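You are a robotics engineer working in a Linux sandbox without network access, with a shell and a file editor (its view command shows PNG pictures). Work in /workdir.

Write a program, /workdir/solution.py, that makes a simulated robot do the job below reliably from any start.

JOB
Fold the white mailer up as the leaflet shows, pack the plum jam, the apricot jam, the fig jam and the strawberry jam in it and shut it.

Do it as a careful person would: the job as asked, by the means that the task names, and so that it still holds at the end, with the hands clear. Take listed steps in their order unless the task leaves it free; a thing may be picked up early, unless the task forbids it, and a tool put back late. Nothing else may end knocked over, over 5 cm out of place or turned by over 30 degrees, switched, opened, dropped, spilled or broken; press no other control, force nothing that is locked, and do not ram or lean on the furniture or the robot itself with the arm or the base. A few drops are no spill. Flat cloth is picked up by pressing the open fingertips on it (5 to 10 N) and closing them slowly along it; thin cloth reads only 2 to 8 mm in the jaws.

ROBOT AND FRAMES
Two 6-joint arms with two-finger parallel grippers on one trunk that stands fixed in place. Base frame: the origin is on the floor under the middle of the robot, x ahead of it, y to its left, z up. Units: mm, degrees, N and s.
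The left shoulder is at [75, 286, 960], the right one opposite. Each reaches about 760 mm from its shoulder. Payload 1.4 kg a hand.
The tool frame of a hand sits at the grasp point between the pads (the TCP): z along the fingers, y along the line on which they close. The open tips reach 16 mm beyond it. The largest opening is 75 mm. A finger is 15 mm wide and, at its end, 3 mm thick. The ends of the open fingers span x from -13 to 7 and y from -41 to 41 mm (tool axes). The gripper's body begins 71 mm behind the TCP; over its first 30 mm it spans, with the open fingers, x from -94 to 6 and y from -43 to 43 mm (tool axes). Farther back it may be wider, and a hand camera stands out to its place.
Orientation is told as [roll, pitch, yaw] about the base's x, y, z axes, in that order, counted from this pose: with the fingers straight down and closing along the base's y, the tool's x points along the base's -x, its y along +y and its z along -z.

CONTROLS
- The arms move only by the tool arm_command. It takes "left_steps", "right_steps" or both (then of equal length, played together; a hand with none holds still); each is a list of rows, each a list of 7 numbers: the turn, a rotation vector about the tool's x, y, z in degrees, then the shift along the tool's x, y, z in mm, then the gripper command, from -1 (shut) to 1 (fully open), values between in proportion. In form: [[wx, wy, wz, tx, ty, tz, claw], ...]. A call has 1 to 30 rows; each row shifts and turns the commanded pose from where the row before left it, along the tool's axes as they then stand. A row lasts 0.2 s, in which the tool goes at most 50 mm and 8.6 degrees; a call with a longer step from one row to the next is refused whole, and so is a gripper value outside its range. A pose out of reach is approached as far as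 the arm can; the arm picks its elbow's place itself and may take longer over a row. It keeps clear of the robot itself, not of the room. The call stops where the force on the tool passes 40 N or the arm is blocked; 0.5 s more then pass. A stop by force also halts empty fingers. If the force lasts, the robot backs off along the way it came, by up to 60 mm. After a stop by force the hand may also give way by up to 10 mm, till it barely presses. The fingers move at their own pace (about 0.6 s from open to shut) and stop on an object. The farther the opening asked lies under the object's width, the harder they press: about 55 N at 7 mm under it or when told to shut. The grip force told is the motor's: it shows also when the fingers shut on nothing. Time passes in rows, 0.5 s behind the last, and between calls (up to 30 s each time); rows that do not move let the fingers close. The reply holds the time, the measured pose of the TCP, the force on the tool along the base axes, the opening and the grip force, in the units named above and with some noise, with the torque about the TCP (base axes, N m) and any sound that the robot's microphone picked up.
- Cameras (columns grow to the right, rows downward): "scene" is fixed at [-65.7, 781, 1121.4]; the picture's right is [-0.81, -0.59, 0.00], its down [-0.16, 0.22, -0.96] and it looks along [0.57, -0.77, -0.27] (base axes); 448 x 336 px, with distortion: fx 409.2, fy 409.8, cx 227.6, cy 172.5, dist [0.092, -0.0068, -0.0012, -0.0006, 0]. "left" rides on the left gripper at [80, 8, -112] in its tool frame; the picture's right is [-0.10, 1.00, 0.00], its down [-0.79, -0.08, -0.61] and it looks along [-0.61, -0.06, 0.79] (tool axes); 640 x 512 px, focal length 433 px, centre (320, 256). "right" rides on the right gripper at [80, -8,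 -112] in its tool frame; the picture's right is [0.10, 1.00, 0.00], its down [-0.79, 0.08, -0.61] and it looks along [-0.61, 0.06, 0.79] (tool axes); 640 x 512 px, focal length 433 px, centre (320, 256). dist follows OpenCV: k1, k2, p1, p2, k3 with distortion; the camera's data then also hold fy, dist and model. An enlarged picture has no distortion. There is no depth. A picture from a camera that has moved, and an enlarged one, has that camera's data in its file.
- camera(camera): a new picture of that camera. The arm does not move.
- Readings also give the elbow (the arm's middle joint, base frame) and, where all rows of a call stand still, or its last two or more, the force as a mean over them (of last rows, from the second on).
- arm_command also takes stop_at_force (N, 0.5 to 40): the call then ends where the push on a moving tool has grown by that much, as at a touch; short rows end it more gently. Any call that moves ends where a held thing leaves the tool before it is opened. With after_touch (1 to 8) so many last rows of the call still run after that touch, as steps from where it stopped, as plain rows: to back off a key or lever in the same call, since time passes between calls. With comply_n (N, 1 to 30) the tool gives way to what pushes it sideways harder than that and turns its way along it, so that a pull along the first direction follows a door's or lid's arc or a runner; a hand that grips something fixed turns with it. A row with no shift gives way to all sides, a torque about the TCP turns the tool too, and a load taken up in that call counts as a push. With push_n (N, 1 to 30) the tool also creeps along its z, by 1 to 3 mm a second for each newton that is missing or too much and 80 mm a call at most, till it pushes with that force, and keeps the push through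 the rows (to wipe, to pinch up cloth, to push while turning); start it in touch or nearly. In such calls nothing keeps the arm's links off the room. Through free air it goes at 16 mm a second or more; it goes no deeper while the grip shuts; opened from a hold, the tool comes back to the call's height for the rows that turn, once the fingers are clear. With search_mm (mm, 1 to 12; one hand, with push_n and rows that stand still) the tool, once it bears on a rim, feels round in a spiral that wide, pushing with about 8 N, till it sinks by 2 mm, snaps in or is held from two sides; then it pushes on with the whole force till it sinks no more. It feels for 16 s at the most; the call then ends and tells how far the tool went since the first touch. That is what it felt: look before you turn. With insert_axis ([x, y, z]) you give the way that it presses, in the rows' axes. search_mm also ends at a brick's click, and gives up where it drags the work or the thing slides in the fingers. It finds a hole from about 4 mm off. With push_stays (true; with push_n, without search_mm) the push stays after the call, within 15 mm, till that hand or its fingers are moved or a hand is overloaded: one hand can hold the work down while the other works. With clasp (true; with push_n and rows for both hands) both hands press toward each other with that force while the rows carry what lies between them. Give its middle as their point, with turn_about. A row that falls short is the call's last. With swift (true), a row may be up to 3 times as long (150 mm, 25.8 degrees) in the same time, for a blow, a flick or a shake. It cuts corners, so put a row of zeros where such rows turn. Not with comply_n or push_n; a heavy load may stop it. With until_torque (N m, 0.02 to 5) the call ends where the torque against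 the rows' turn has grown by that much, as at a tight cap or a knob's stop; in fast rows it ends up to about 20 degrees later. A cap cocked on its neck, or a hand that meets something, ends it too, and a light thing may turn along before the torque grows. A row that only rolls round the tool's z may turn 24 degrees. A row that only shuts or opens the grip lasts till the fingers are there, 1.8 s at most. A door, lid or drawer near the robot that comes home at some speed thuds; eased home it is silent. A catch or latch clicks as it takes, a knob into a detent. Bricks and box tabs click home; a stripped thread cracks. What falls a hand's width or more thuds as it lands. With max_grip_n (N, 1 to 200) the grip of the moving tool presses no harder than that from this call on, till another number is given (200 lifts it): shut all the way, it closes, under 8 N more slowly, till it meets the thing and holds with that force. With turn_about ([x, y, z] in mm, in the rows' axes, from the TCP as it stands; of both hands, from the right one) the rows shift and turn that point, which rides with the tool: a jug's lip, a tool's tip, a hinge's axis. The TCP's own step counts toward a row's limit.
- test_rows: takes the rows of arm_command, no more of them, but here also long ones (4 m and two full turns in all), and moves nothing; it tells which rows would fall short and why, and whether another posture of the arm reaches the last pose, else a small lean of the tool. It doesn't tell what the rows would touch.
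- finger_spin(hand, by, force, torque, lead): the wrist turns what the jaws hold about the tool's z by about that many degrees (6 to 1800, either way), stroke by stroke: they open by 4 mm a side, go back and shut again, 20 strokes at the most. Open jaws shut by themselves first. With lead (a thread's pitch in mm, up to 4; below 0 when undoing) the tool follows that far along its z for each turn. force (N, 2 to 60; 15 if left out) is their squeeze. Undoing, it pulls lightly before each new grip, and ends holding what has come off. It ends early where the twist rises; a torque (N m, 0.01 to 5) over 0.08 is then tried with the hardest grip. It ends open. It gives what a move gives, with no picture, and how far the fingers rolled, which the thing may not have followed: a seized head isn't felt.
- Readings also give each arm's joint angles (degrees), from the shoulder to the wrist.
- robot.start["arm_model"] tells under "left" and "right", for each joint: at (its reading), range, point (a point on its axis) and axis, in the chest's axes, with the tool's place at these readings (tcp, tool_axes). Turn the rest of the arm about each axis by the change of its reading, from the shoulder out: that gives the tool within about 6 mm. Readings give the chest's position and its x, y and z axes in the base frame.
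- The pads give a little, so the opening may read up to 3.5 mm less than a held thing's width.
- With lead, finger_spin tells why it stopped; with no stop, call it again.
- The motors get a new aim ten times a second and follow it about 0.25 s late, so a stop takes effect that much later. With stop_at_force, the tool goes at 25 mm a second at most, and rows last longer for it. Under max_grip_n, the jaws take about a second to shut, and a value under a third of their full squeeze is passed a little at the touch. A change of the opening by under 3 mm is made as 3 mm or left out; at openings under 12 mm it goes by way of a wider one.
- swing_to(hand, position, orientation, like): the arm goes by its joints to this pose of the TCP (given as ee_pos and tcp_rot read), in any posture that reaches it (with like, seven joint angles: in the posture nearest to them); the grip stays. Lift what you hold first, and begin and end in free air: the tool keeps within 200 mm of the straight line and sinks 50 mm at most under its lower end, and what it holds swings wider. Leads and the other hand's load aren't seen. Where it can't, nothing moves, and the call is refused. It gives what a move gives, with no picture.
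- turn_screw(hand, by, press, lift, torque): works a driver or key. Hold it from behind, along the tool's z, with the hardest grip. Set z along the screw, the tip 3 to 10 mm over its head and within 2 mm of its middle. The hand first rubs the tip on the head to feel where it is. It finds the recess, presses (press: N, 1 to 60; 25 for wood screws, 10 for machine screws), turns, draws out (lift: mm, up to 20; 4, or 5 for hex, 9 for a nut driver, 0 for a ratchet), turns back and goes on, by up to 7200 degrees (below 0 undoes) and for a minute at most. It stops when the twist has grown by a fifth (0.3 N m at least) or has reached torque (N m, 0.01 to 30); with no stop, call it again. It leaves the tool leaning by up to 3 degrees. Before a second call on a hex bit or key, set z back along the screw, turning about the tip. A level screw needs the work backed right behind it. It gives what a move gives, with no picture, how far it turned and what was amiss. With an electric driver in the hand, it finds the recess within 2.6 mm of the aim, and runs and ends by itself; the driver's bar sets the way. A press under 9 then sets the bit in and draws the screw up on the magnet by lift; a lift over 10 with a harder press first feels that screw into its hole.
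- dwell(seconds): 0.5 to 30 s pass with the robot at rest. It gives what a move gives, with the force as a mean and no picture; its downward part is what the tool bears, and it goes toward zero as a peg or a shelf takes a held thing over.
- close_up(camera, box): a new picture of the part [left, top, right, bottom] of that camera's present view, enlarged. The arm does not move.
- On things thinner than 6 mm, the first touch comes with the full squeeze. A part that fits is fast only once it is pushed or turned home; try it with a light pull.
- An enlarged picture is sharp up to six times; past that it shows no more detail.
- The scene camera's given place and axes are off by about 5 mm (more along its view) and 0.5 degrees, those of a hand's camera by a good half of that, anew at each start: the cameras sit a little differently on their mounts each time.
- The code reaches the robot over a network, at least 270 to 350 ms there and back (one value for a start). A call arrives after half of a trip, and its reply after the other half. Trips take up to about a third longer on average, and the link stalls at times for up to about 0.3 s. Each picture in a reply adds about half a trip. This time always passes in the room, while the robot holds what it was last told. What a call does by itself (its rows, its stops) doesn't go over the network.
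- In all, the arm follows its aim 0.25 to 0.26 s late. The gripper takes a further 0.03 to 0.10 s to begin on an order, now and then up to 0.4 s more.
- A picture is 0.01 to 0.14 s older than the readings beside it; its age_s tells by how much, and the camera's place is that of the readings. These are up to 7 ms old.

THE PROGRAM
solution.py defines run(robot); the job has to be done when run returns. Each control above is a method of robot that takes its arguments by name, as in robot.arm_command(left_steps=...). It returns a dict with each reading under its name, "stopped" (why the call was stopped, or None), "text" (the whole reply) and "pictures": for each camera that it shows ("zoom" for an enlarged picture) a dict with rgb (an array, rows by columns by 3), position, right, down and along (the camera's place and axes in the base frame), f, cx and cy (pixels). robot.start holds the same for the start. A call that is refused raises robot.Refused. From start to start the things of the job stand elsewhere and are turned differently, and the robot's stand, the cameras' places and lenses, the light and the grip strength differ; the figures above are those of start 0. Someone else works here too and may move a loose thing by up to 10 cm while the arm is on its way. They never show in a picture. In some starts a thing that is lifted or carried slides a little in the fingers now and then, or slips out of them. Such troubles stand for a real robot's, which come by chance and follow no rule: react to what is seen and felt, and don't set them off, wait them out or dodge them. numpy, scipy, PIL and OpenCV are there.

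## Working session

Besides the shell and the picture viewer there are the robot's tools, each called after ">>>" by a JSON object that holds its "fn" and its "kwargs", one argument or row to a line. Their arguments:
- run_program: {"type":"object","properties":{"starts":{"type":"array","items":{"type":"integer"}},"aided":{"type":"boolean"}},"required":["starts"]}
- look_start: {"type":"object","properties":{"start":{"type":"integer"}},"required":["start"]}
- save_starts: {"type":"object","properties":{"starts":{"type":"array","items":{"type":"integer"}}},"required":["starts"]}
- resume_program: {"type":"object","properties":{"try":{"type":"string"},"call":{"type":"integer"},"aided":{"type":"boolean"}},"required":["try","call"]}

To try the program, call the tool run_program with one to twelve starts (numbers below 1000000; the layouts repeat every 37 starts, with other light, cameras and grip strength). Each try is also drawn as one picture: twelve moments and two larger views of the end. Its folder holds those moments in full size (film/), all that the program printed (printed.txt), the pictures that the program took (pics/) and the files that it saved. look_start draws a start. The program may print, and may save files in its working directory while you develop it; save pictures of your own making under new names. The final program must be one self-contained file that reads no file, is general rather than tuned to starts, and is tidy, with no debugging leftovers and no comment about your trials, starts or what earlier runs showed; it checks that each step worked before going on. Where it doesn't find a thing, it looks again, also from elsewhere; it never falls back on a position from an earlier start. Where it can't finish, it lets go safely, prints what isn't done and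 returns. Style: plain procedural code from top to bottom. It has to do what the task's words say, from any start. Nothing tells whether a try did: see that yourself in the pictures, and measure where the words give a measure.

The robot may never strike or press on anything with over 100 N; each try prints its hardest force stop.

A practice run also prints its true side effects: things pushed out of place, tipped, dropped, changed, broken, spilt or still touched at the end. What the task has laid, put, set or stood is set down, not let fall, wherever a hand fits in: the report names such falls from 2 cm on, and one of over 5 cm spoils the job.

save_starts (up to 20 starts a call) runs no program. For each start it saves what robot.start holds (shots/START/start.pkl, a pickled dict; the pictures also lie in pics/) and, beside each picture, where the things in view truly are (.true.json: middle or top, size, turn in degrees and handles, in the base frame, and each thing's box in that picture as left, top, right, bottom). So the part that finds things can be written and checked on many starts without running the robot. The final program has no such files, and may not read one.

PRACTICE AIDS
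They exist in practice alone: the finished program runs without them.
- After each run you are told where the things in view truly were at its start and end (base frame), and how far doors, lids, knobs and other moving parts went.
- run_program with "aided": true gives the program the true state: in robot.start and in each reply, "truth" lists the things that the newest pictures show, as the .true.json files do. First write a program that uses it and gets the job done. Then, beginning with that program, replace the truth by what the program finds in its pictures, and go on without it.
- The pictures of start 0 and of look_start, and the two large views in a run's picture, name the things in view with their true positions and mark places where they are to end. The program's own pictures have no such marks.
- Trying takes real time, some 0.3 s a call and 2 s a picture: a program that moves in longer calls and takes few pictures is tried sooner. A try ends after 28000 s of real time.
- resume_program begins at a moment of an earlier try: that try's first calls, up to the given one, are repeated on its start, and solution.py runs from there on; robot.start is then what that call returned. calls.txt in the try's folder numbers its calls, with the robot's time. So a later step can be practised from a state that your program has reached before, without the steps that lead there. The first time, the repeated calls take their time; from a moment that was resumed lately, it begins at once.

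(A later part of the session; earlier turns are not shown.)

>>> {"fn": "resume_program", "kwargs": {
  "try": "122_start293",
  "call": 193,
  "aided": true
}}

```text
start 293: the program ran to its end; ended at 565 s after 14 calls; force stops 0; side effects: none; picture: runs/128_start293/film.png
truly, at the start (base frame, mm): white mailer middle [392.0, 271.0, 771.0], turned -66.0 degrees; plum jam middle [596.0, -119.0, 799.0], turned 125.0 degrees; white mailer inside top [395.0, 273.0, 773.0], turned -66.0 degrees; apricot jam middle [565.0, -46.0, 799.0], turned 101.0 degrees; fig jam middle [492.0, -77.0, 799.0], turned 125.0 degrees; strawberry jam middle [523.0, -150.0, 799.0], turned 101.0 degrees; white mailer front wall middle [310.0, 236.0, 771.0], turned to 0.0 degrees (shut 90.0, open 0.0); white mailer right front ear middle [355.0, 135.0, 771.0], turned to -0.0 degrees (shut 90.0, open 0.0); white mailer right outer wall middle [440.0, 161.0, 771.0], turned to -0.0 degrees (shut 90.0, open 0.0); white mailer right wall top middle [454.0, 129.0, 771.0], turned to -0.0 degrees (shut 90.0, open 0.0); white mailer left front ear middle [267.0, 337.0, 771.0], turned to -0.0 degrees (shut 90.0, open 0.0); white mailer right inner wall middle [467.0, 97.0, 771.0], turned to -0.0 degrees (shut 90.0, open 0.0); white mailer back wall middle [474.0, 306.0, 771.0], turned to -0.0 degrees (shut 90.0, open 0.0); white mailer left outer wall middle [344.0, 381.0, 771.0], turned to -0.0 degrees (shut 90.0, open 0.0); white mailer right back ear middle [516.0, 205.0, 771.0], turned to -0.0 degrees (shut 90.0, open 0.0); white mailer left wall top middle [330.0, 413.0, 771.0], turned to 0.0 degrees (shut 90.0, open 0.0)
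truly, at the end (base frame, mm): white mailer middle [339.0, 186.0, 772.0], turned -27.0 degrees; plum jam middle [598.0, -123.0, 799.0], turned 128.0 degrees; white mailer inside top [341.0, 190.0, 773.0], turned -27.0 degrees; apricot jam middle [564.0, -50.0, 799.0], turned 103.0 degrees; fig jam middle [492.0, -85.0, 799.0], turned 127.0 degrees; strawberry jam middle [526.0, -157.0, 799.0], turned 103.0 degrees; white mailer front wall middle [300.0, 110.0, 785.0], turned to 25.0 degrees (shut 90.0, open 0.0); white mailer right front ear middle [398.0, 60.0, 785.0], turned to 0.8 degrees (shut 90.0, open 0.0); white mailer left front ear middle [202.0, 162.0, 785.0], turned to 0.8 degrees (shut 90.0, open 0.0); white mailer right outer wall middle [446.0, 131.0, 772.0], turned to 0.1 degrees (shut 90.0, open 0.0); white mailer right wall top middle [477.0, 115.0, 772.0], turned to -0.2 degrees (shut 90.0, open 0.0); white mailer left outer wall middle [233.0, 242.0, 771.0], turned to -0.4 degrees (shut 90.0, open 0.0); white mailer right inner wall middle [503.0, 101.0, 787.0], turned to 30.0 degrees (shut 90.0, open 0.0); white mailer back wall middle [380.0, 266.0, 772.0], turned to -0.2 degrees (shut 90.0, open 0.0); white mailer right back ear middle [478.0, 213.0, 772.0], turned to 0.4 degrees (shut 90.0, open 0.0); white mailer left wall top middle [202.0, 258.0, 771.0], turned to -0.0 degrees (shut 90.0, open 0.0)
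truly, parts that move: white mailer front wall turns from 90 (shut) to 0 (open) degrees: 0 at the start, 0 to 56.8 on the way, 25 at the end; white mailer right front ear turns from 90 (shut) to 0 (open) degrees: -0 at the start, -0 to 0.8 on the way, 0.8 at the end; white mailer right outer wall turns from 90 (shut) to 0 (open) degrees: -0 at the start, -0 to 0.1 on the way, 0.1 at the end; white mailer right wall top turns from 90 (shut) to 0 (open) degrees: -0 at the start, -0.2 to -0 on the way, -0.2 at the end; white mailer left front ear turns from 90 (shut) to 0 (open) degrees: -0 at the start, -0 to 0.8 on the way, 0.8 at the end; white mailer right inner wall turns from 90 (shut) to 0 (open) degrees: -0 at the start, -0 to 30.1 on the way, 30 at the end; white mailer back wall turns from 90 (shut) to 0 (open) degrees: -0 at the start, -0.2 to -0 on the way, -0.2 at the end; white mailer left outer wall turns from 90 (shut) to 0 (open) degrees: -0 at the start, -0.6 to -0 on the way, -0.4 at the end
```

>>> {"fn": "resume_program", "kwargs": {
  "try": "122_start293",
  "call": 193,
  "aided": true
}}

```text
start 293: the program ran to its end; ended at 600 s after 31 calls; force stops 0; side effects: none; picture: runs/129_start293/film.png
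truly, at the start (base frame, mm): white mailer middle [392.0, 271.0, 771.0], turned -66.0 degrees; plum jam middle [596.0, -119.0, 799.0], turned 125.0 degrees; white mailer inside top [395.0, 273.0, 773.0], turned -66.0 degrees; apricot jam middle [565.0, -46.0, 799.0], turned 101.0 degrees; fig jam middle [492.0, -77.0, 799.0], turned 125.0 degrees; strawberry jam middle [523.0, -150.0, 799.0], turned 101.0 degrees; white mailer front wall middle [310.0, 236.0, 771.0], turned to 0.0 degrees (shut 90.0, open 0.0); white mailer right front ear middle [355.0, 135.0, 771.0], turned to -0.0 degrees (shut 90.0, open 0.0); white mailer right outer wall middle [440.0, 161.0, 771.0], turned to -0.0 degrees (shut 90.0, open 0.0); white mailer right wall top middle [454.0, 129.0, 771.0], turned to -0.0 degrees (shut 90.0, open 0.0); white mailer left front ear middle [267.0, 337.0, 771.0], turned to -0.0 degrees (shut 90.0, open 0.0); white mailer right inner wall middle [467.0, 97.0, 771.0], turned to -0.0 degrees (shut 90.0, open 0.0); white mailer back wall middle [474.0, 306.0, 771.0], turned to -0.0 degrees (shut 90.0, open 0.0); white mailer left outer wall middle [344.0, 381.0, 771.0], turned to -0.0 degrees (shut 90.0, open 0.0); white mailer right back ear middle [516.0, 205.0, 771.0], turned to -0.0 degrees (shut 90.0, open 0.0); white mailer left wall top middle [330.0, 413.0, 771.0], turned to 0.0 degrees (shut 90.0, open 0.0)
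truly, at the end (base frame, mm): white mailer middle [343.0, 187.0, 772.0], turned -27.0 degrees; plum jam middle [598.0, -123.0, 799.0], turned 128.0 degrees; white mailer inside top [344.0, 190.0, 773.0], turned -27.0 degrees; apricot jam middle [564.0, -50.0, 799.0], turned 103.0 degrees; fig jam middle [492.0, -85.0, 799.0], turned 127.0 degrees; strawberry jam middle [526.0, -157.0, 799.0], turned 103.0 degrees; white mailer front wall middle [303.0, 107.0, 772.0], turned to 0.0 degrees (shut 90.0, open 0.0); white mailer right front ear middle [402.0, 59.0, 772.0], turned to 0.8 degrees (shut 90.0, open 0.0); white mailer left front ear middle [204.0, 158.0, 772.0], turned to 0.8 degrees (shut 90.0, open 0.0); white mailer right outer wall middle [450.0, 133.0, 772.0], turned to 0.0 degrees (shut 90.0, open 0.0); white mailer right wall top middle [481.0, 117.0, 772.0], turned to -0.2 degrees (shut 90.0, open 0.0); white mailer left outer wall middle [235.0, 241.0, 771.0], turned to -0.2 degrees (shut 90.0, open 0.0); white mailer right inner wall middle [508.0, 103.0, 787.0], turned to 29.9 degrees (shut 90.0, open 0.0); white mailer back wall middle [383.0, 266.0, 772.0], turned to -0.1 degrees (shut 90.0, open 0.0); white mailer left wall top middle [204.0, 256.0, 771.0], turned to -0.0 degrees (shut 90.0, open 0.0); white mailer right back ear middle [481.0, 215.0, 772.0], turned to 0.4 degrees (shut 90.0, open 0.0)
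truly, parts that move: white mailer front wall turns from 90 (shut) to 0 (open) degrees: 0 at the start, 0 to 12 on the way, 0 at the end; white mailer right front ear turns from 90 (shut) to 0 (open) degrees: -0 at the start, -0 to 0.8 on the way, 0.8 at the end; white mailer right outer wall turns from 90 (shut) to 0 (open) degrees: -0 at the start, -0 to -0 on the way, 0 at the end; white mailer right wall top turns from 90 (shut) to 0 (open) degrees: -0 at the start, -0.2 to -0 on the way, -0.2 at the end; white mailer left front ear turns from 90 (shut) to 0 (open) degrees: -0 at the start, -0 to 0.8 on the way, 0.8 at the end; white mailer right inner wall turns from 90 (shut) to 0 (open) degrees: -0 at the start, -0 to 30.1 on the way, 29.9 at the end; white mailer back wall turns from 90 (shut) to 0 (open) degrees: -0 at the start, -0.1 to -0 on the way, -0.1 at the end; white mailer left outer wall turns from 90 (shut) to 0 (open) degrees: -0 at the start, -0.5 to -0 on the way, -0.2 at the end
```

```bash
cd /workdir && for r in 127 128 129; do grep -v "fit\|7[0-9]\.[0-9]\] \[" runs/${r}_start293/log.txt | cut -c1-170 | sed 's/ iR=30//; s/rz [0-9.]* //'; done
```

```text
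COND 0.0 0.0
== 195 t534 lift_flap l 14 [1, 0] front 0 [352. 177.  61.]
  . 198  l [-55.2  16.9] [-129.9    8.9] F [0. 0. 1.] g 75.1 0 B[336. 179.  62.]
  . 199  l [-54.7   5.2] [-129.1   -2.9] F [ 0. -2.  8.] g 74.8 0 B[336. 179.  62.]
  . 200  l [-51.8   2.1] [-115.2   -3.3] F [-0.  2.  4.] g 63.6 0 B[339. 183.  62.]
  . 201  l [-55.9  -2. ] [-118.8   -4.3] F [ 4. -2. 22.] g 62.9 0 B[339. 183.  62.]
  . 202  l [-55.9  -1.4] [-114.1    9.7] F [-2. -1. 16.] g 59.2 11 front=13 B[339. 183.  62.]
  . 203  l [-52.1  -2.2] [-88.   44.9] F [ 0. -1. 21.] g 59.2 11 front=55 B[339. 183.  62.]
== end 205 561.7 front=24 B[339. 183.  62.]
COND 0.0 1.4
== 195 t534 lift_flap l 14 [1, 0] front 0 [352. 177.  61.]
  . 196  l [-56.  72.] [-130.9   66.1] F [-1. -1. -0.] g 75.1 0 B[336. 179.  62.]
  . 198  l [-55.2  16.1] [-130.1   10. ] F [ 0. -0.  1.] g 75.1 0 B[336. 179.  62.]
  . 199  l [-54.2   3.7] [-129.    -2.8] F [ 1. -0.  4.] g 75.1 0 B[336. 179.  62.]
  . 200  l [-54.4   3.3] [-128.9   -3.2] F [ 0. -4. 11.] g 74.8 0 B[336. 179.  62.]
  . 201  l [-54.1  -0.4] [-120.4   -3.1] F [-2. -2.  5.] g 66.3 1 B[336. 179.  62.]
  . 202  l [-48.8  -0.6] [-112.4   -3.3] F [-3. -2.  5.] g 63.6 0 B[339. 185.  63.]
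  . 203  l [-52.2  -2.8] [-115.3   -4.7] F [ 3. -1. 24.] g 63.2 1 B[339. 186.  63.]
  . 204  l [-51.9  -2.3] [-111.4   10.3] F [-2.  0. 19.] g 60.9 7 front=14 B[339. 186.  63.]
  . 205  l [-50.4  -2.3] [-84.7  45.9] F [ 0.  0. 23.] g 59.2 9 front=57 B[339. 186.  63.]
== end 207 563.9 front=25 B[339. 186.  63.]
COND 1.5 -1.4
== 195 t534 lift_flap l 14 [1, 0] front 0 [352. 177.  61.]
  . 198  l [-55.5  18.4] [-129.9    8.6] F [ 0. -0.  1.] g 75.1 0 B[336. 179.  62.]
  . 199  l [-55.2   6.8] [-129.3   -3. ] F [ 0. -0.  7.] g 74.8 0 B[336. 179.  62.]
  . 200  l [-53.8   3.3] [-117.1   -2.9] F [-1. -2.  5.] g 63.6 0 B[338. 181.  62.]
  . 201  l [-58.3  -0.4] [-121.1   -4.2] F [ 4. -2. 22.] g 62.9 0 B[338. 181.  62.]
  . 202  l [-64.1   0.3] [-115.6    9.7] F [-3.  0. 12.] g 52.4 9 front=12 B[338. 182.  62.]
== 204 t556 lift_flap l 14 [1, 0] front 1 [351. 175.  61.]
  . 207  l [-57.1  19.6] [-131.2    9.7] F [0. 1. 0.] g 74.8 0 B[339. 183.  62.]
  . 208  l [-56.8   7. ] [-130.9   -2.8] F [-1.  1.  0.] g 74.8 0 B[339. 183.  62.]
  . 209  l [-56.4   6.7] [-130.5   -3.1] F [-1. -2.  7.] g 74.8 0 B[339. 183.  62.]
  . 210  l [-52.8   3.1] [-118.4   -3.3] F [-3. -1.  4.] g 66.0 1 B[339. 183.  62.]
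  . 211  l [-57.    0.5] [-121.7   -5. ] F [ 5. -1. 27.] g 64.9 0 B[339. 184.  62.]
  . 212  l [-71.6  -1.7] [-106.6    3.8] F [ 1. -1. 12.] g 35.4 0 B[339. 183.  62.]
== 214 t578 lift_flap l 14 [1, 0] front 2 [353. 179.  61.]
  . 217  l [-56.9  20.2] [-131.    10.4] F [-1.  0.  0.] g 74.8 0 B[341. 186.  63.]
  . 218  l [-56.7   7.2] [-130.8   -2.6] F [ 0. -1.  1.] g 74.8 0 B[341. 186.  63.]
  . 219  l [-56.3   6.3] [-130.4   -3.5] F [-1. -3.  8.] g 74.8 0 B[341. 186.  63.]
  . 220  l [-55.6   2.5] [-118.5   -3.5] F [-2. -1.  5.] g 63.2 0 B[342. 187.  63.]
  . 221  l [-58.5  -1.2] [-121.    -4.9] F [ 4. -2. 22.] g 62.6 0 B[343. 188.  63.]
  . 222  l [-66.   -1.6] [-113.2    6.7] F [ 1.  3. 10.] g 47.9 0 B[342. 188.  63.]
== end 224 599.5 B[343. 187.  63.]
```

```bash
cd /workdir; ls src dev; diff -r src dev/src_122 | head -150
```

```text
dev:
base.py
bf.py
bf2.py
bw.sh
cal1.py
cal2.py
cal3.py
card.py
comp.py
cp
dry.py
dz.py
e1.py
e10.py
e11.py
e2.py
e3.py
e4.py
e5.py
e6.py
e7.py
e8.py
e9.py
eartest.py
eartest2.py
edges.py
fl.py
fl2.py
fl3.py
ftest.py
g.sh
h.py
index.pkl
index.py
j.py
j2.py
j3.py
j4.py
j_117.py
jdata.py
jev2.py
jev3.py
jev4.py
jev5.py
jeval.py
jtest.py
jz.py
kin.py
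kinfit.py
l.sh
last.sh
latch.py
lay.py
layouts.py
lid.py
lifts.py
lifts2.py
lj.py
lj0.py
lj1.py
lj2.py
lt.sh
map.py
mk.sh
mont.py
off.py
ov.py
p27.py
p27b.py
pin.py
r.py
rect.py
replay.py
roll.sh
s.py
s_old.py
src_079
src_081
src_093
src_098
src_102
src_103
src_108
src_109
src_110
src_111
src_120
src_122
src_old
src_v2
su.py
t1.py
t2.py
t3.py
t4.py
t5.py
top.py
tops.py
vfit.py
views.py
vis0.py
vshow.py
vtest.py
wrap.py
x.py
z.py

src:
a_geo.py
b_card.py
c_est.py
d_move.py
e_find.py
f_place.py
g_fold.py
h_pack.py
diff -r src/d_move.py dev/src_122/d_move.py
48,52d47
< def borne(hand):
<     """How hard the hand is pushed upward."""
<     return S.reading[hand + '_contact_force'][2]
< 
< 
diff -r src/g_fold.py dev/src_122/g_fold.py
30,39c30,33
<     """Hooks the free edge of a flat flap with one fingertip and swings it up, so that it keeps standing off the table.
< 
<     The hook slips off unless it starts on the table and the other fingertip stays right at the crease.
<     """
<     hand, (crease, out, depth), sunk = plan.hand, FLAPS[name], 0
<     bias, press, spare = ((-3.6, 22, 2), (-4.6, 23, 2), (-3, 22, 0), (-4, 17, 5), (-5.4, 25, 3), (-2.2, 20, 1))[attempt % 6]
<     wide, near = 65 - depth, depth + spare
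< 
<     def J(inside, tilt, grip, z=0, *more, **named):
<         return plan.point(inside, tilt, grip, z - sunk, *more, **named)
---
>     """Hooks the free edge of a flat flap with one fingertip and swings it up, so that it keeps standing off the table."""
>     hand, J, (crease, out, depth) = plan.hand, plan.point, FLAPS[name]
>     bias, press = ((-2.6, 16), (-4, 16), (-3.2, 20), (-5, 18), (-1.5, 16))[attempt % 5]
>     wide, near = 65 - depth, depth + 5
46,53c40,42
<     move(hand, [J(wide, -6, 75, 20), J(wide, -6, 75, 14)], 12, 1, 9)
<     free = borne(hand)
<     for sunk in (0, 2, 4):
<         move(hand, [J(wide, -6, 75, 5), J(wide, -6, 75, 3.5, 4, share=-1)][sunk > 0:], 12, 1)
<         if borne(hand) > free + 4:
<             break
<     for sweep in (spare + 10, spare + 17):
<         move(hand, [J(sweep, -6, near, 2.4, 4, share=-1)] * 2, 12, 1)
---
>     move(hand, [J(wide, -6, 75, 20), J(wide, -6, 75, 5), J(wide, -6, 75, 3.5, 4, share=-1)], 12, 0, 9)
>     for sweep in (15, 22):
>         move(hand, [J(sweep, -6, near, 3, 4, share=-1)] * 2, 12, 1)
55c44
<         if inside > spare + 1:
---
>         if inside > 6:
62c51
<         move(hand, [hooked(angle, 22) for angle in np.linspace(16, tilt - bias, 8)], 10, 2, 12)
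---
>         move(hand, [hooked(angle, 20) for angle in np.linspace(16, tilt - bias, 8)], 10, 2, 12)
diff -r src/h_pack.py dev/src_122/h_pack.py
42c42
<     free = borne('right')
---
>     free = S.reading['right_contact_force'][2]
45c45
<         if borne('right') > free + 7:
---
>         if S.reading['right_contact_force'][2] > free + 7:
```

```bash
cd /workdir; cat src/g_fold.py
```

```text
# ---------------------------------------------------------------- creasing flaps that lie flat
# A crease keeps about 0.6 of what it is bent beyond 14 degrees, so a flap has to go far past upright to stay upright.

def plan_jaws(hand, name, keys):
    """Plans a stroke in which one fingertip pins the card inside a crease while the jaws tilt about it."""
    crease, out, _ = FLAPS[name]
    way = heading(out)

    def point(option, inside, tilt, grip, z=0, press=0, shut=False, share=1):
        flip, slant = option
        aside = {'tuck': -30 * flip, 'front': -30}.get(name, 0)
        pivot = np.array([crease[0], crease[1] + aside, CARD + z + 4 * abs(sin(slant))]) - inside * way
        axes = rot(tilt * heading(out - 90)) @ rot(slant * way) @ tool_axes(out + 90 * flip)
        result = at(pivot, axes, grip, flip, [0, 0, -press], shut)
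        result.off[1] *= share
        return result

    options = [(abs(slant) / 6, (flip, slant)) for flip in (1, -1) for slant in range(-35, 36, 5)]
    return easiest(hand, point, options, lambda P: [P(*key) for key in keys])


def plan_lift(hand, name):
    depth, tilt = FLAPS[name][2], 46 if name[0] == 'inner' else 54
    plan = plan_jaws(hand, name, [(65 - depth, -6, 75, 0, 16), (7, -6, 75, 70), (7, tilt, depth), (7, tilt, 75, 8)])
    plan.tilt = tilt
    return plan


def lift_flap(plan, name, attempt):
    """Hooks the free edge of a flat flap with one fingertip and swings it up, so that it keeps standing off the table.

    The hook slips off unless it starts on the table and the other fingertip stays right at the crease.
    """
    hand, (crease, out, depth), sunk = plan.hand, FLAPS[name], 0
    bias, press, spare = ((-3.6, 22, 2), (-4.6, 23, 2), (-3, 22, 0), (-4, 17, 5), (-5.4, 25, 3), (-2.2, 20, 1))[attempt % 6]
    wide, near = 65 - depth, depth + spare

    def J(inside, tilt, grip, z=0, *more, **named):
        return plan.point(inside, tilt, grip, z - sunk, *more, **named)

    def hooked(angle, force):
        return J(inside, bias + angle, np.hypot(span - (depth - 1) * (1 - cos(angle)), (depth - 1) * sin(angle)), 0, force, True)

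    approach(hand, lambda: J(wide, -6, 75, 70))
    doubt(FOLD[name], 25)
    move(hand, [J(wide, -6, 75, 20), J(wide, -6, 75, 14)], 12, 1, 9)
    free = borne(hand)
    for sunk in (0, 2, 4):
        move(hand, [J(wide, -6, 75, 5), J(wide, -6, 75, 3.5, 4, share=-1)][sunk > 0:], 12, 1)
        if borne(hand) > free + 4:
            break
    for sweep in (spare + 10, spare + 17):
        move(hand, [J(sweep, -6, near, 2.4, 4, share=-1)] * 2, 12, 1)
        inside = near / 2 - (fingertips(hand) - world([*crease, 0])) @ heading(S.x[BOX[2]] + out)
        if inside > spare + 1:
            break
    move(hand, [J(inside, bias, near, -1, press, share=0.4)] * 2, 12, 0)
    span, tilt = gap(hand), bias + 14
    move(hand, [hooked(angle, press) for angle in (0, 0, 0.7, 1.5, 2.2, 3, 4, 6, 9, 14)], 10)
    if gap(hand) > depth - 8 and squeeze(hand) > 3:
        inside, span, tilt = inside + gap(hand) - span, gap(hand), plan.tilt
        move(hand, [hooked(angle, 22) for angle in np.linspace(16, tilt - bias, 8)], 10, 2, 12)
    span = gap(hand)
    move(hand, [J(inside, tilt, span, 3), J(inside, tilt, min(span + 14, 75), 4), J(inside, tilt, 75, 8),
                J(inside - 4, tilt / 2, 75, 30), J(inside - 4, 0, 75, 70)], 10, 2, 200)
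    check(hand, {name: 0.45 * tilt * (span > depth - 12)})


def plan_fold(hand, name, angle):
    depth = FLAPS[name][2]
    inside = 69 - depth * cos(angle)
    return plan_jaws(hand, name, [(inside, -1, 75, 0, 18), (inside, -1, 75, max(depth * sin(angle) + 45, 85)), (inside, 54, 50),
                                  (inside, 54, 8)])


def fold_flap(plan, name):
    """Gets a fingertip behind a flap that stands off the table and shuts the jaws over it.

    The tuck flap is folded less than the others: its spring against the front wall is what keeps the lid shut.
    """
    hand, J, depth, start = plan.hand, plan.point, FLAPS[name][2], fold(name)
    inside, height = 69 - depth * cos(start), depth * sin(start)
    most, pin = (54, 17) if name != 'tuck' else (47 if start < 50 else 49, 22)
    last_grip = 7 if name != 'tuck' else max(inside, 18) * cos(most) + 4.5
    approach(hand, lambda: J(inside, -1, 75, height + 45))
    doubt(FOLD[name], 35)
    arc = []
    for angle in np.arange(start + 2, 170, 4):
        edge = np.array([inside + depth * cos(angle), depth * sin(angle)])
        reach = np.sqrt(max(edge @ edge - height ** 2, 100))
        tilt = np.degrees(np.arctan2(edge[1], edge[0]) - np.arctan2(height, reach))
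        if tilt > most:
            break
        arc.append(J(inside, tilt, np.clip(reach - 4, last_grip - 1, 75), 0, 20))
    move(hand, [J(inside, -1, 75, 15), J(inside, -1, 75, -2), J(inside, 1, 75, 0, 18)] + [J(inside, 1, 66, 0, 18)] * 2 + arc,
         12, 0, 10)
    move(hand, [J(inside, most, grip, 0, pin) for grip in np.linspace(max(reach - 6, last_grip), last_grip, 12)], 10, 3, 200)
    move(hand, [J(inside, most, last_grip + 23, 0, 10), J(inside, most - 15, 60, 0, 4), J(inside, 20, 75, 4),
                J(inside, 0, 75, 85)], 10, 2)
    check(hand, {name: 23 + most})


def plan_press(hand, name):
    depth = FLAPS[name][2]
    inside = min(depth + 6, 68 - depth * cos(fold(name)))
    plan = plan_jaws(hand, name, [(inside, 0, 75, 0, 16), (inside, 0, 75, depth + 35), (inside, 25, inside), (inside, 40, 33)])
    plan.inside = inside
    return plan


def press_flap(plan, name):
    """Presses a standing flap down nearly flat on its panel, after which it stays upright."""
    hand, J, depth, inside = plan.hand, plan.point, FLAPS[name][2], plan.inside
    approach(hand, lambda: J(inside, 0, 75, depth + 30))
    doubt(FOLD[name], 25)
    move(hand, [J(inside, 0, 75, 15), J(inside, 0, 75, -2), J(inside, 3, 75, 0, 16)], 12)
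    arc = [J(inside, 12, inside + 8, 0, 18), J(inside, 25, inside + 2, 0, 20)]
    for angle in np.linspace(125, 168, 9):
        radius = np.interp(angle, [125, 170], [0.6 * inside, depth - 11])
        du, dz = inside + radius * cos(angle) + 2 * sin(angle), radius * sin(angle) - 2 * cos(angle) - 1.4
        arc.append(J(inside, np.degrees(np.arctan2(dz, du)), np.hypot(du, dz) - 1, 0, 24, share=angle <= 140))
    move(hand, arc, 10, 4)
    move(hand, [J(inside, 30, 35, 0, 14), J(inside, 25, inside, 0, 6), J(inside, 8, 75, 2), J(inside - 5, 0, 75, depth + 35)],
         14, 2)
    S.pressed.add(name)
    check(hand, {name: 92})


def next_stroke(hand, name, attempt):
    """The planner and the stroke that take a flap one step further."""
    if fold(name) < 13:
        return lambda: plan_lift(hand, name), partial(lift_flap, name=name, attempt=attempt)
    if fold(name) < 60 or name not in WINGS:
        return lambda: plan_fold(hand, name, fold(name)), partial(fold_flap, name=name)
    return lambda: plan_press(hand, name), partial(press_flap, name=name)


def raise_handle(attempt):
    """Works on the flap that is best within reach, to drag the blank by. If none is, slides the blank nearer."""
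    def merit(choice):
        score = min(next_stroke(*choice, attempt)[0]().score, plan_fold(*choice, 25).score, 9)
        return score + 6 * (fold(choice[1]) >= 13) + 2 * (choice[0] == 'left') + 2 * (choice[1] in WINGS)

    choice = max(product(SIDE, [*WINGS, 'front', 'tuck']), key=merit)
    if merit(choice) < 4:
        return slide(np.array([max(365, S.edge + 45), 195]))
    planner, stroke = next_stroke(*choice, attempt)
    stroke(planner())


def raise_flap(name, least, usual):
    """Works on a flap till it stays at this angle or more; a wing also till it has been pressed."""
    def stroke(attempt):
        planner, work = next_stroke('left', name, attempt)
        work(placed_for(usual, planner))

    until(lambda: fold(name) >= least and (name in S.pressed or name not in WINGS), stroke, 'a flap could not be raised', 16)


def crease_flaps():
    """Creases what cannot be backed up later: the lid's wings and tuck, and the inner walls."""
    until(handles, raise_handle, 'no flap could be raised', 12)
    for name in sorted(WINGS, key=fold, reverse=True):
        raise_flap(name, 84, (365, 195, 12))
    for name in (('inner', 1), ('inner', -1)):
        raise_flap(name, 13, (385, 200, 8))
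    raise_flap('tuck', 60, (360, 185, 62))


# ---------------------------------------------------------------- the front and the back wall

def plan_hold(hand, options, grip, press, worker):
    """Plans how a hand presses the floor down with its fingertips, clear of the working hand."""
    def point(option, z=0, force=0):
        return at([*option[0], CARD + z], tool_axes(*option[1:]), grip, 0, [0, 0, -force])

    plan = easiest(hand, point, options, lambda P: [P(0, press), P(100)], worker)
    plan.press = press
    return plan


def hold_down(plan):
    hand, P = plan.hand, plan.point
    approach(hand, lambda: P(100))
    move(hand, [P(12), P(-2), P(0, plan.press)], 15)
    S.holding[hand] = S.aim[hand]


def with_holder(plan, holder):
    plan.holder, plan.score = holder, min(plan.score, holder.score + 3)
    return plan


def let_go(hand):
    """Lifts the holding hand straight up."""
    point = S.holding.pop(hand)
    move(hand, [shifted(point, 4 * UP), shifted(point, 100 * UP)], 15)


def plan_front_wall():
    def point(option, angle, force=0, up=0):
        place = [-57.5 - 48 * cos(angle) - 2 * sin(angle), -25, 1.4 + 48 * sin(angle) - 1.4 * cos(angle) + up]
        return at(place, tool_axes(*option), 0, 0, [force * sin(angle), 0, force * cos(angle)])

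    options = [(abs(lean - 25) / 4 + toward / 10, (yaw, toward, lean))
               for yaw in (90, 0, -90) for toward in (0, 15, 30, 45) for lean in (15, 25, 35)]
    plan = easiest('right', point, options, lambda P: [P(30, up=72), P(30), P(110), P(165)])
    azimuth = outward('left', world([60, 50, 0])) - S.x[BOX[2]]
    options = [(lean / 8 + abs(yaw) / 30 + abs(toward) / 30 + cost, (spot, azimuth + yaw, azimuth + toward, lean))
               for cost, spot in ((0, (42, 55)), (1, (85, 50))) for yaw in range(-90, 91, 30)
               for toward in range(-60, 61, 30) for lean in (10, 20, 30, 40)]
    return with_holder(plan, plan_hold('left', options, 0, 20, plan.bulk))


def raise_front_wall(_):
    """Presses the front wall far inward, so that it stays upright; that bends its ears back."""
    raise_flap('front', 64, (360, 185, 62))
    plan = placed_for((390, 160, 22), plan_front_wall)
    P = plan.point
    hold_down(plan.holder)
    approach('right', lambda: P(30, up=72))
    doubt(FOLD['front'], 25)
    for s in (1, -1):
        expect(FOLD['front ear', s], -40, 15)
    move('right', [P(30), P(50), P(75, 1), P(100, 3), P(120, 4), P(135, 5)], 12)
    for angle, force in ((145, 6), (153, 8), (160, 10), (163, 13), (163, 16)):
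        move('right', [P(angle, force)], 6, 4)
    move('right', [P(163, 16)] * 6 + [P(150, 3), P(120), P(90), P(60), P(60, up=60)], 12, 2)
    let_go('left')
    check('right', {'front': 95})


# How the back wall is swung over by the left wing: its angle, the lid's slope, how far the wrist leads that slope,
# and the push along u and z. The lead bends the lid's crease early, or wall and lid would jam in a straight line.
BACK_SWING = [(0, 0, 0, 0, 0), (10, 10, 0, 0, 1), (20, 20, 0, 0, 1), (30, 26, 0, -1, 1), (45, 33, 2, -3, 1), (60, 30, 6, -6, 1),
              (75, 22, 11, -9, 1), (90, 15, 14, -11, 0), (105, 14, 10, -9, -2), (120, 19, 3, -7, -5), (135, 26, 0, -6, -9),
              (148, 32, 0, -4, -12), (160, 36, 0, -2, -15), (166, 38, 0, -1, -18)]


def wing_point(option, s, angles, out=28, grip=2, shut=False, force=(0, 0, 0)):
    """A way point with the jaws astride a wing, the fingertips so far out from its crease."""
    flip, slant = option
    return on(('wing', s), angles, [182, s * (76.7 + out), 0], rot(slant * UP) @ tool_axes(flip, -90 * s, 90), grip, force, shut)


def plan_back_wall():
    def point(option, back, slope, wing=45, lead=0, **more):
        result = wing_point(option, 1, {'back': back, 'lid': slope - back, ('wing', 1): wing}, **more)
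        result.R = rot(lead * heading(S.x[BOX[2]] + 90)) @ result.R
        return result

    start = (fold('back'), fold('back') + fold('lid'), fold(('wing', 1)))
    plan = easiest('left', point, [(abs(slant - 10) / 2, (0, slant)) for slant in (10, 5, 15, 20)],
                   lambda P: [P(*start, out=100, grip=40), P(*start)],
                   further=lambda P: [P(*stage[:2], lead=stage[2]) for stage in BACK_SWING[1::3]]
                   + [P(86, 11, 72, out=95, grip=44)])
    options = [((lean - 30) / 4, ((-23, -5), 0, 0, lean)) for lean in (30, 34, 38, 42)]
    return with_holder(plan, plan_hold('right', options, 70, 22, plan.bulk))


def raise_back_wall(_):
    """Holds the lid by its left wing and drives the back wall far inward with it, so that the wall stays upright."""
    plan = placed_for((390, 160, 22), plan_back_wall)
    G, wing = plan.point, ('wing', 1)
    hold_down(plan.holder)
    holder = S.holding['right']
    start = (fold('back'), fold('back') + fold('lid'), fold(wing))
    approach('left', lambda: G(*start, out=100, grip=40))
    move('left', [G(*start, grip=40)], 15)
    move('left', [G(*start, shut=True)], 10, 3, 200)
    doubt([FOLD['back'], FOLD['lid'], FOLD[wing]], 35)
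    if gap('left') < 1.2:
        raise Upset('the jaws missed the wing')
    for s in (1, -1):
        expect(FOLD['back ear', s], -38, 15)
    stages = [stage for stage in BACK_SWING if stage[0] >= start[0]]
    for part in (stages[:-8], stages[-8:-4], stages[-4:-1], stages[-1:] * 8):
        if part:
            braced = aim((holder.p, holder.R), holder.grip, holder.force - part[-1][3] * heading(S.x[BOX[2]]))
            way = [G(back, slope, lead=lead, shut=True, force=(du, 0, dz)) for back, slope, lead, du, dz in part]
            drive({'left': way, 'right': [braced]}, 12)
            if lag('left') > 34:
                raise Upset('the back wall has jammed')
    back_up = ([G(back, slope, shut=True) for back, slope in ((150, 36), (135, 36), (120, 32), (100, 22))]
               + [G(86, 11, 68, shut=True)])
    drive({'left': back_up, 'right': [holder]}, 12)
    move('left', [G(86, 11, 72, grip=44)] * 2 + [G(86, 11, 76, out=95, grip=44)], 12, 2)
    let_go('right')
    for name, angle in (('back', 84), ('lid', -74), (wing, 69), ('front', 81)):
        expect(FOLD[name], angle, 8)
    survey('left', ['back', 'lid'])


# ---------------------------------------------------------------- the sides

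PACKING_PLACE = (400, 100, 52)
BEHIND = 47    # how far outside its wall a fingertip has to be to get behind an ear that is bent back


def plan_ear(hand, wall):
    """Plans how one fingertip sweeps an ear in round the wall's end and the jaws pinch it to the wall."""
    s, k, name = SIDE[hand], 1 if wall == 'back' else -1, (wall + ' ear', SIDE[hand])

    def point(option, du, dv, grip, low=0, force=(0, 0), up=0):
        flip, yaw, roll, lean = option
        z = 33 - 21 * low
        axes = (rot([0, 12 * k * low, 0]) @ tool_axes(90 * s * flip + yaw, -90 * s + yaw, lean - (16 if flip > 0 else 2) * low)
                @ rot(roll * UP))
        place = [k * (57.5 + z * cos(fold(wall)) / sin(fold(wall)) + du), s * (84.8 + dv), z + up]
        return at(place, axes, grip, k * s * flip, [k * force[0], s * force[1], 0])

    options = [(abs(yaw) / 4 + abs(roll) / 4 + abs(lean - 44) / 3, (flip, yaw, roll, lean))
               for flip in (1, -1) for yaw in range(-15, 16, 5) for roll in (-10, -5, 0, 5, 10) for lean in (36, 40, 44, 48)]
    plan = easiest(hand, point, options, lambda P: [P(BEHIND, 55, 15, 1, up=20), P(BEHIND, 26, 15, 1), P(-20, 28, 40, 1),
                                                    P(-33, 2, 54), P(-26, -22, 44), P(-9, -22, 10), P(-30, 60, 54, up=60)])
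    plan.name = name
    return plan


def fold_ear(plan):
    hand, P = plan.hand, plan.point

    def swept(angle, grip, force=0.0, low=0.0, radius=33):
        return P(3 * cos(angle) - radius * sin(angle), radius * cos(angle) + 2 * sin(angle), grip, low,
                 (-force * cos(angle), -force * sin(angle)))

    approach(hand, lambda: P(-30, 60, 54, up=70))
    expect(FOLD[plan.name], 30, 50)
    move(hand, [P(BEHIND, 60, 15, 1, up=70), P(BEHIND, 55, 15, 1, up=20), P(BEHIND, 26, 15, 1)], 15)
    move(hand, [P(8, 32, 20, 1, (-3, 0))] + [swept(angle, grip, 3, 1, 35) for angle, grip in ((15, 28), (30, 36), (45, 44))], 10)
    move(hand, [swept(angle, grip, 3 + angle / 40, low) for angle, grip, low in ((60, 50, 0.6), (75, 54, 0.25), (90, 54, 0))], 10)
    move(hand, [swept(angle, grip, 3 + angle / 30) for angle, grip in ((105, 51), (120, 45), (133, 38))], 8)
    move(hand, [P(-20, -22, 25, 0, (0, -5)), P(-14, -22, 17, 0, (0, -3)), P(-9, -22, 11, 0, (0, -2))], 6, 3)
    move(hand, [P(-22, -22, 36), swept(120, 50), swept(90, 54), swept(65, 54, radius=36), P(-30, 60, 54, up=20),
                P(-30, 60, 54, up=70)], 10, 2)
    check(hand, {plan.name: 80}, 50)


def wall_point(s, slant, v, z, grip, lean=0, force=(0, 0), u=36, finger=-1):
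    """A way point with the jaws across a side wall, told for the fingertip nearer the middle; the hand comes from the front."""
    return at([u, s * v, z], rot([-s * lean, 0, 0]) @ tool_axes(0, 0, slant), grip, finger * s, [0, s * force[0], force[1]])


def palm_point(s, z, grip, u=36, press=0):
    """The jaws astride the rolled side wall, so slanted that the palm between them bears on its top."""
    point = wall_point(s, 50, 89 - grip, z, grip, 0, (0, -press), u)
    point.off = np.array([6, 0, -66.0])
    return point


def plan_roll(hand):
    s = SIDE[hand]
    keys = [(230, 5, 0, 15), (195, 25, 0, 30), (150, 80, 0, 45), (92, 100, 0, 45), (56, 80, 50, 40), (52, 52, 42, 18),
            (77, 24, 14), (170, 110, 60, 30)]
    return easiest(hand, partial(wall_point, s), [(abs(slant - 25) / 5, slant) for slant in range(10, 41, 5)],
                   lambda P: [P(*key) for key in keys],
                   further=lambda P: [palm_point(s, 18, 10, press=25), palm_point(s, 90, 36, 0)])


def roll_over(plan):
    """Swings the outer wall up and rolls the inner wall over the ears, till the jaws are astride both."""
    hand, P, outer = plan.hand, plan.point, ('outer', SIDE[plan.hand])
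    approach(hand, lambda: P(170, 110, 60, 30))
    start = fold(outer)
    doubt([FOLD[name, SIDE[hand]] for name in ('outer', 'top', 'inner')], 35)
    if start < 20:
        move(hand, [P(230, 50, 0, 15), P(230, 12, 0, 15), P(230, 5, 0, 15)], 15, 2)
        move(hand, [P(212, 5, 0, 20), P(206, 6, 0, 22)], 8)
        arc = [P(88.2 + radius * cos(angle), radius * sin(angle), 0, lean, (-sin(angle), cos(angle)))
               for angle, radius, lean in ((8, 114, 26), (14, 110, 32), (22, 104, 38), (30, 100, 45), (45, 100, 45),
                                           (60, 100, 45), (75, 100, 45), (88, 100, 45))]
        move(hand, arc[:3], 8)
        move(hand, arc[3:] + [P(70, 90, 40, 45, (-2, -1))], 10, 0)
    else:
        move(hand, [P(175, 60, 75, 48, finger=1), P(160, 30, 75, 48, finger=1)], 15)
        move(hand, [P(90.2 + 45 * cos(angle), 45 * sin(angle) - 2, 75, 48, finger=1)
                    for angle in np.linspace(max(start - 12, 25), 88, 6)], 10)
    move(hand, [P(*key) for key in ((56, 80, 50, 40, (-2, -2)), (50, 68, 48, 30, (-2, -3)), (52, 52, 42, 18, (-2, -3)),
                                    (58, 36, 36, 10, (-2, -2)), (64, 26, 29, 5, (-2, -1)))], 8)
    move(hand, [P(71, 28, 20), P(76, 33, 13), P(77, 36, 11)], 4, 2)


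def press_wall(hand, u, grip, presses):
    """Bears on the rolled wall harder and harder, rocking a little, till a click is heard that was not heard before."""
    clicked = S.clicked
    try:
        for k, press in enumerate(presses):
            move(hand, [palm_point(SIDE[hand], 19, grip, u + 3 * (-1) ** k * (press > 12), press)], 5, 2)
            if S.clicked != clicked or felt(hand) > 32 or gap(hand) < 8.45:
                break
    except Upset:
        pass


def latch(hand):
    """Pinches the rolled wall just so far that its tabs are over their slots, and presses it home.

    Where the tabs have caught on the floor short of the slots, the jaws comb the inner wall up to free them.
    """
    W, pinch = partial(palm_point, SIDE[hand]), 8.6
    for u in (30, 26, 34, 30, 24, 36, 30, 26, 34):
        move(hand, [W(30, 14, u)], 6, 2, 200)
        if not S.clicked:
            set_jaws(hand, pinch)
            if gap(hand) > 10.6:
                move(hand, [W(30, 22, u), W(24, 22, u), W(30, 15, u), W(40, pinch, u)], 4, 5)
            miss = gap(hand) - 9.5
            if -0.5 < miss < 0.7:
                press_wall(hand, u, pinch, (4, 10, 16, 21, 25, 28, 30, 30, 32))
            pinch -= np.clip(miss, -0.7, 0.7)
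            set_jaws(hand, 14)
        if S.clicked:
            press_wall(hand, u, 14, (12, 22, 28, 28))
            break
    move(hand, [W(22, 14, 30), W(24, 20, 30), W(26, 30, 30), W(45, 36, 20), W(90, 36, 0)], 10)


def plan_wall_grip(hand, worker):
    """Plans how a hand holds the mailer by the finished side wall, tilted a little to keep the other side down."""
    def point(slant, back, grip, shut=False):
        result = wall_point(SIDE[hand], slant, 85, 26 + back * cos(slant), grip, -1.5, (0, -4 * shut), 25 - back * sin(slant), 0)
        result.shut = shut
        return result

    return easiest(hand, point, [(abs(slant - 42) / 5, slant) for slant in range(22, 51, 4)], lambda P: [P(90, 36)], worker,
                   lambda P: [P(0, 10), palm_point(SIDE[hand], 18, 14, 30, 25)])


def grip_wall(plan):
    hand, P = plan.hand, plan.point
    approach(hand, lambda: P(90, 36))
    move(hand, [P(0, 36)], 12)
    move(hand, [P(0, 9, True)], 12, 5, 25)
    if not 5 < gap(hand) < 14:
        raise Upset('the jaws missed the side wall')
    S.holding[hand] = S.aim[hand]


def release_wall(plan):
    """The grip lifts the wall's top a little, so the palm presses it home again before the hand leaves."""
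    hand, P = plan.hand, plan.point
    S.holding.pop(hand)
    move(hand, [P(0, 14)], 12, 4, 200)
    press_wall(hand, 30, 14, (4, 12, 18, 21))
    move(hand, [palm_point(SIDE[hand], 22, 14, 30), P(0, 36), P(0, 36), P(90, 36)], 12)


def plan_side(hand):
    plans = [plan_roll(hand)]
    for wall in ('back', 'front'):
        if plans[-1].score <= -15:
            return plans[-1]
        plans.append(plan_ear(hand, wall))
    plan = SimpleNamespace(score=min(plan.score for plan in plans), bulk=np.vstack([plan.bulk for plan in plans]))
    if hand == 'left':
        return with_holder(plan, plan_wall_grip('right', plan.bulk))
    options = [(abs(lean - 25) / 8 + abs(yaw) / 10, ((0, v), flip + yaw, yaw - 90, lean))
               for v in (62, 50) for flip in (90, -90) for yaw in (0, -15, 15, -30, 30) for lean in (5, 15, 25, 35, 42)]
    return with_holder(plan, plan_hold('left', options, 50, 22, plan.bulk))


def close_side(hand, _):
    """Folds the two ears of the hand's own side in and locks the side wall over them, while the other hand holds the mailer."""
    s, other = SIDE[hand], OTHER[hand]
    holder = placed_for((390, 150, 10) if s > 0 else (390, 195, 0), lambda: plan_side(hand), 30).holder
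    (grip_wall if s > 0 else hold_down)(holder)
    for _ in range(5):
        walls = [wall for wall in ('front', 'back') if fold((wall + ' ear', s)) < 84]
        if not walls or fold(('outer', s)) > 20:
            break
        fold_ear(plan_ear(hand, walls[0]))
    else:
        raise Upset('an ear does not stay in')
    S.clicked = False
    roll_over(plan_roll(hand))
    latch(hand)
    clicked, parts = S.clicked, ['front', 'back', *((part, s) for part in ('front ear', 'back ear', 'outer', 'top', 'inner'))]
    for name in parts if clicked else ():
        expect(FOLD[name], 90, 1)
    for name, sprung in (('outer', 45), ('top', 37), ('inner', 75)) if not clicked else ():
        expect(FOLD[name, s], sprung, 20)
    park(hand)
    if s > 0:
        release_wall(holder)
    else:
        let_go(other)
    check(other, {('outer', s): fold(('outer', s))})
    if clicked and fold(('outer', s)) > 82:
        for name in parts:
            expect(FOLD[name], 90, 0)
            S.locked.add(name)


def plan_square(s):
    """Plans how a wing that has come to lean outward is bent so far inward that it springs back to upright."""
    start = fold(('wing', s))
    peak = start + 16 + (94 - start) / 0.6

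    def point(option, angle, **more):
        return wing_point(option, s, {('wing', s): angle}, **more)

    options = [(abs(slant) / 6, (flip, slant)) for flip in (0, 180) for slant in range(-36, 37, 6)]
    plan = max((easiest(hand, point, options, lambda P: [P(start, out=90, grip=40), P(start), P(peak), P(90, out=90, grip=40)])
                for hand in SIDE), key=lambda plan: plan.score)
    plan.start, plan.peak = start, peak
    return plan


def square_wing(s, _):
    plan = placed_for(PACKING_PLACE, lambda: plan_square(s), 105)
    hand, P, start, peak = plan.hand, plan.point, plan.start, plan.peak
    approach(hand, lambda: P(start, out=90, grip=40))
    move(hand, [P(start, grip=40)], 15)
    move(hand, [P(start, shut=True)], 10, 3, 200)
    doubt(FOLD['wing', s], 25)
    move(hand, [P(angle, shut=True) for angle in [*np.linspace(start, peak, 6), peak, peak, (peak + 90) / 2, 90]], 10)
    move(hand, [P(90, grip=40)] * 2 + [P(90, out=90, grip=40)], 12, 2)
    check(hand, {('wing', s): 90})


def square_wings():
    """Sees to it that the lid's wings will go inside the side walls."""
    for name in [*WINGS, 'tuck']:
        doubt(FOLD[name], 8)
    until(lambda: max(map(spread, WINGS)) < 5, lambda _: survey('left', WINGS), 'the lid cannot be made out')
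    for s in (1, -1):
        until(lambda: fold(('wing', s)) > 84, partial(square_wing, s), 'a wing of the lid leans outward', 3,
              lambda: fold(('wing', s)) > 76)


def fold_up():
    crease_flaps()
    until(lambda: fold('front') > 81, raise_front_wall, 'the front wall does not stay up', 6)
    until(lambda: fold('back') > 74, raise_back_wall, 'the back wall does not stay up', 6)
    for hand in ('right', 'left'):
        until(lambda: ('outer', SIDE[hand]) in S.locked, partial(close_side, hand), f'the {hand} side wall is not locked')
    square_wings()
```

```bash
cd /workdir; cat dev/j4.py; echo ------; cat dev/j3.py | head -60; echo -----; cat dev/lifts2.py; ls runs | tail -12
```

```text
import os
def skewed(plan,dz,dt):
    P=plan.point
    plan.point=lambda inside,tilt,grip,z=0,*a,**k: P(inside,tilt+dt,grip,z+dz-32*sin(dt),*a,**k)
    return plan
def job():
    L=open('/workdir/dev/cp/queue.txt').read().split('\n'); open('/workdir/dev/cp/queue.txt','w').write('\n'.join(L[1:]))
    dz,dt=map(float,L[0].split()); say('COND',dz,dt)
    for h in SIDE: settle(h,*S.command[h])
    for k in range(3):
        if fold('front')>13: break
        lift_flap(skewed(plan_lift('left','front'),dz,dt),'front',k)
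------
def load_state(robot,f):
    a,b=pickle.load(open(f,'rb')); vars(S).update(a); vars(D).update(b); S.robot=Spy(robot); S.reading=robot.start
    for h in SIDE: S.joints[h]=read_joints(h); forget_aim(h)
def run(robot):
    load_state(robot,'/workdir/dev/cp/s293_193.pkl')
    try: job()
    except Exception: say('   !! ERROR',traceback.format_exc()[-600:])
    say('== end',D.n,S.reading.get('clock'),tstate())
def st(tag='',*hands):
    o=[]
    for h in hands:
        p,R=true_pose(h); A=box_frame(S.x)[1]; g=gap(h)
        o+=[h[0],*[local(p+R@[0,s*g/2,TIP])[::2].round(1) for s in (1,-1)],'rz',S.reading[h+'_ee_pos'][2],'F',(np.array(S.reading[h+'_contact_force'])@A).round(),'g',gap(h),round(squeeze(h))]
    say('  .',D.n,tag,*o,tstate())
-----
import sys,re,glob,collections,numpy as np
DEP=dict(front=62.5,tuck=56,wL=51.8,wR=51.8,iL=58,iR=58)
R=collections.defaultdict(list)
for b in sys.argv[1:]:
  for d in sorted(glob.glob(f'/workdir/runs/{b}_start*')):
    for blk in open(d+'/log.txt').read().split('\n== '):
        m=re.search(r'lift_flap (\w) (-?\d+) (\[.*?\]) (\w+) (\d+)',blk.split('\n')[0])
        if not m: continue
        nm=m[4]; P=[]
        for l in blk.split('\n'):
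            mm=l.startswith('  . ') and re.search(r'[lr] \[\s*(\S+)\s+(\S+)\s+(\S+)\] F \[\s*(\S+)\s+(\S+)\s+(\S+)\] g (\S+) (\d+)',l)
            if mm: a=re.search(r' '+nm+r'=(-?\d+)',l); P.append([float(x) for x in mm.groups()]+[int(a[1]) if a else 0])
        if not P: continue
        P=np.array(P); ok=P[-1,8]>=13 or P[:,8].max()>40
        low=P[P[:,2]<40]; k=np.argmax((low[1:,2]-low[:-1,2]>3.5)&(low[:-1,6]<73))+1 if len(low)>2 else None
        if k: R[nm[0],int(m[5])>0,bool(ok)].append(f"{low[k,6]-DEP[nm]:.0f}"+('' if low[k,7]>3 else 'x'))
for k in sorted(R): print(k[0],'later' if k[1] else 'first','OK' if k[2] else '--',len(R[k]),' '.join(f'{g}:{n}' for g,n in sorted(collections.Counter(R[k]).items(),key=lambda p:float(p[0].rstrip('x')))))
122_start297
122_start298
122_start299
122_start300
122_start301
123_start293
124_start293
125_start293
126_start293
127_start293
128_start293
129_start293
```

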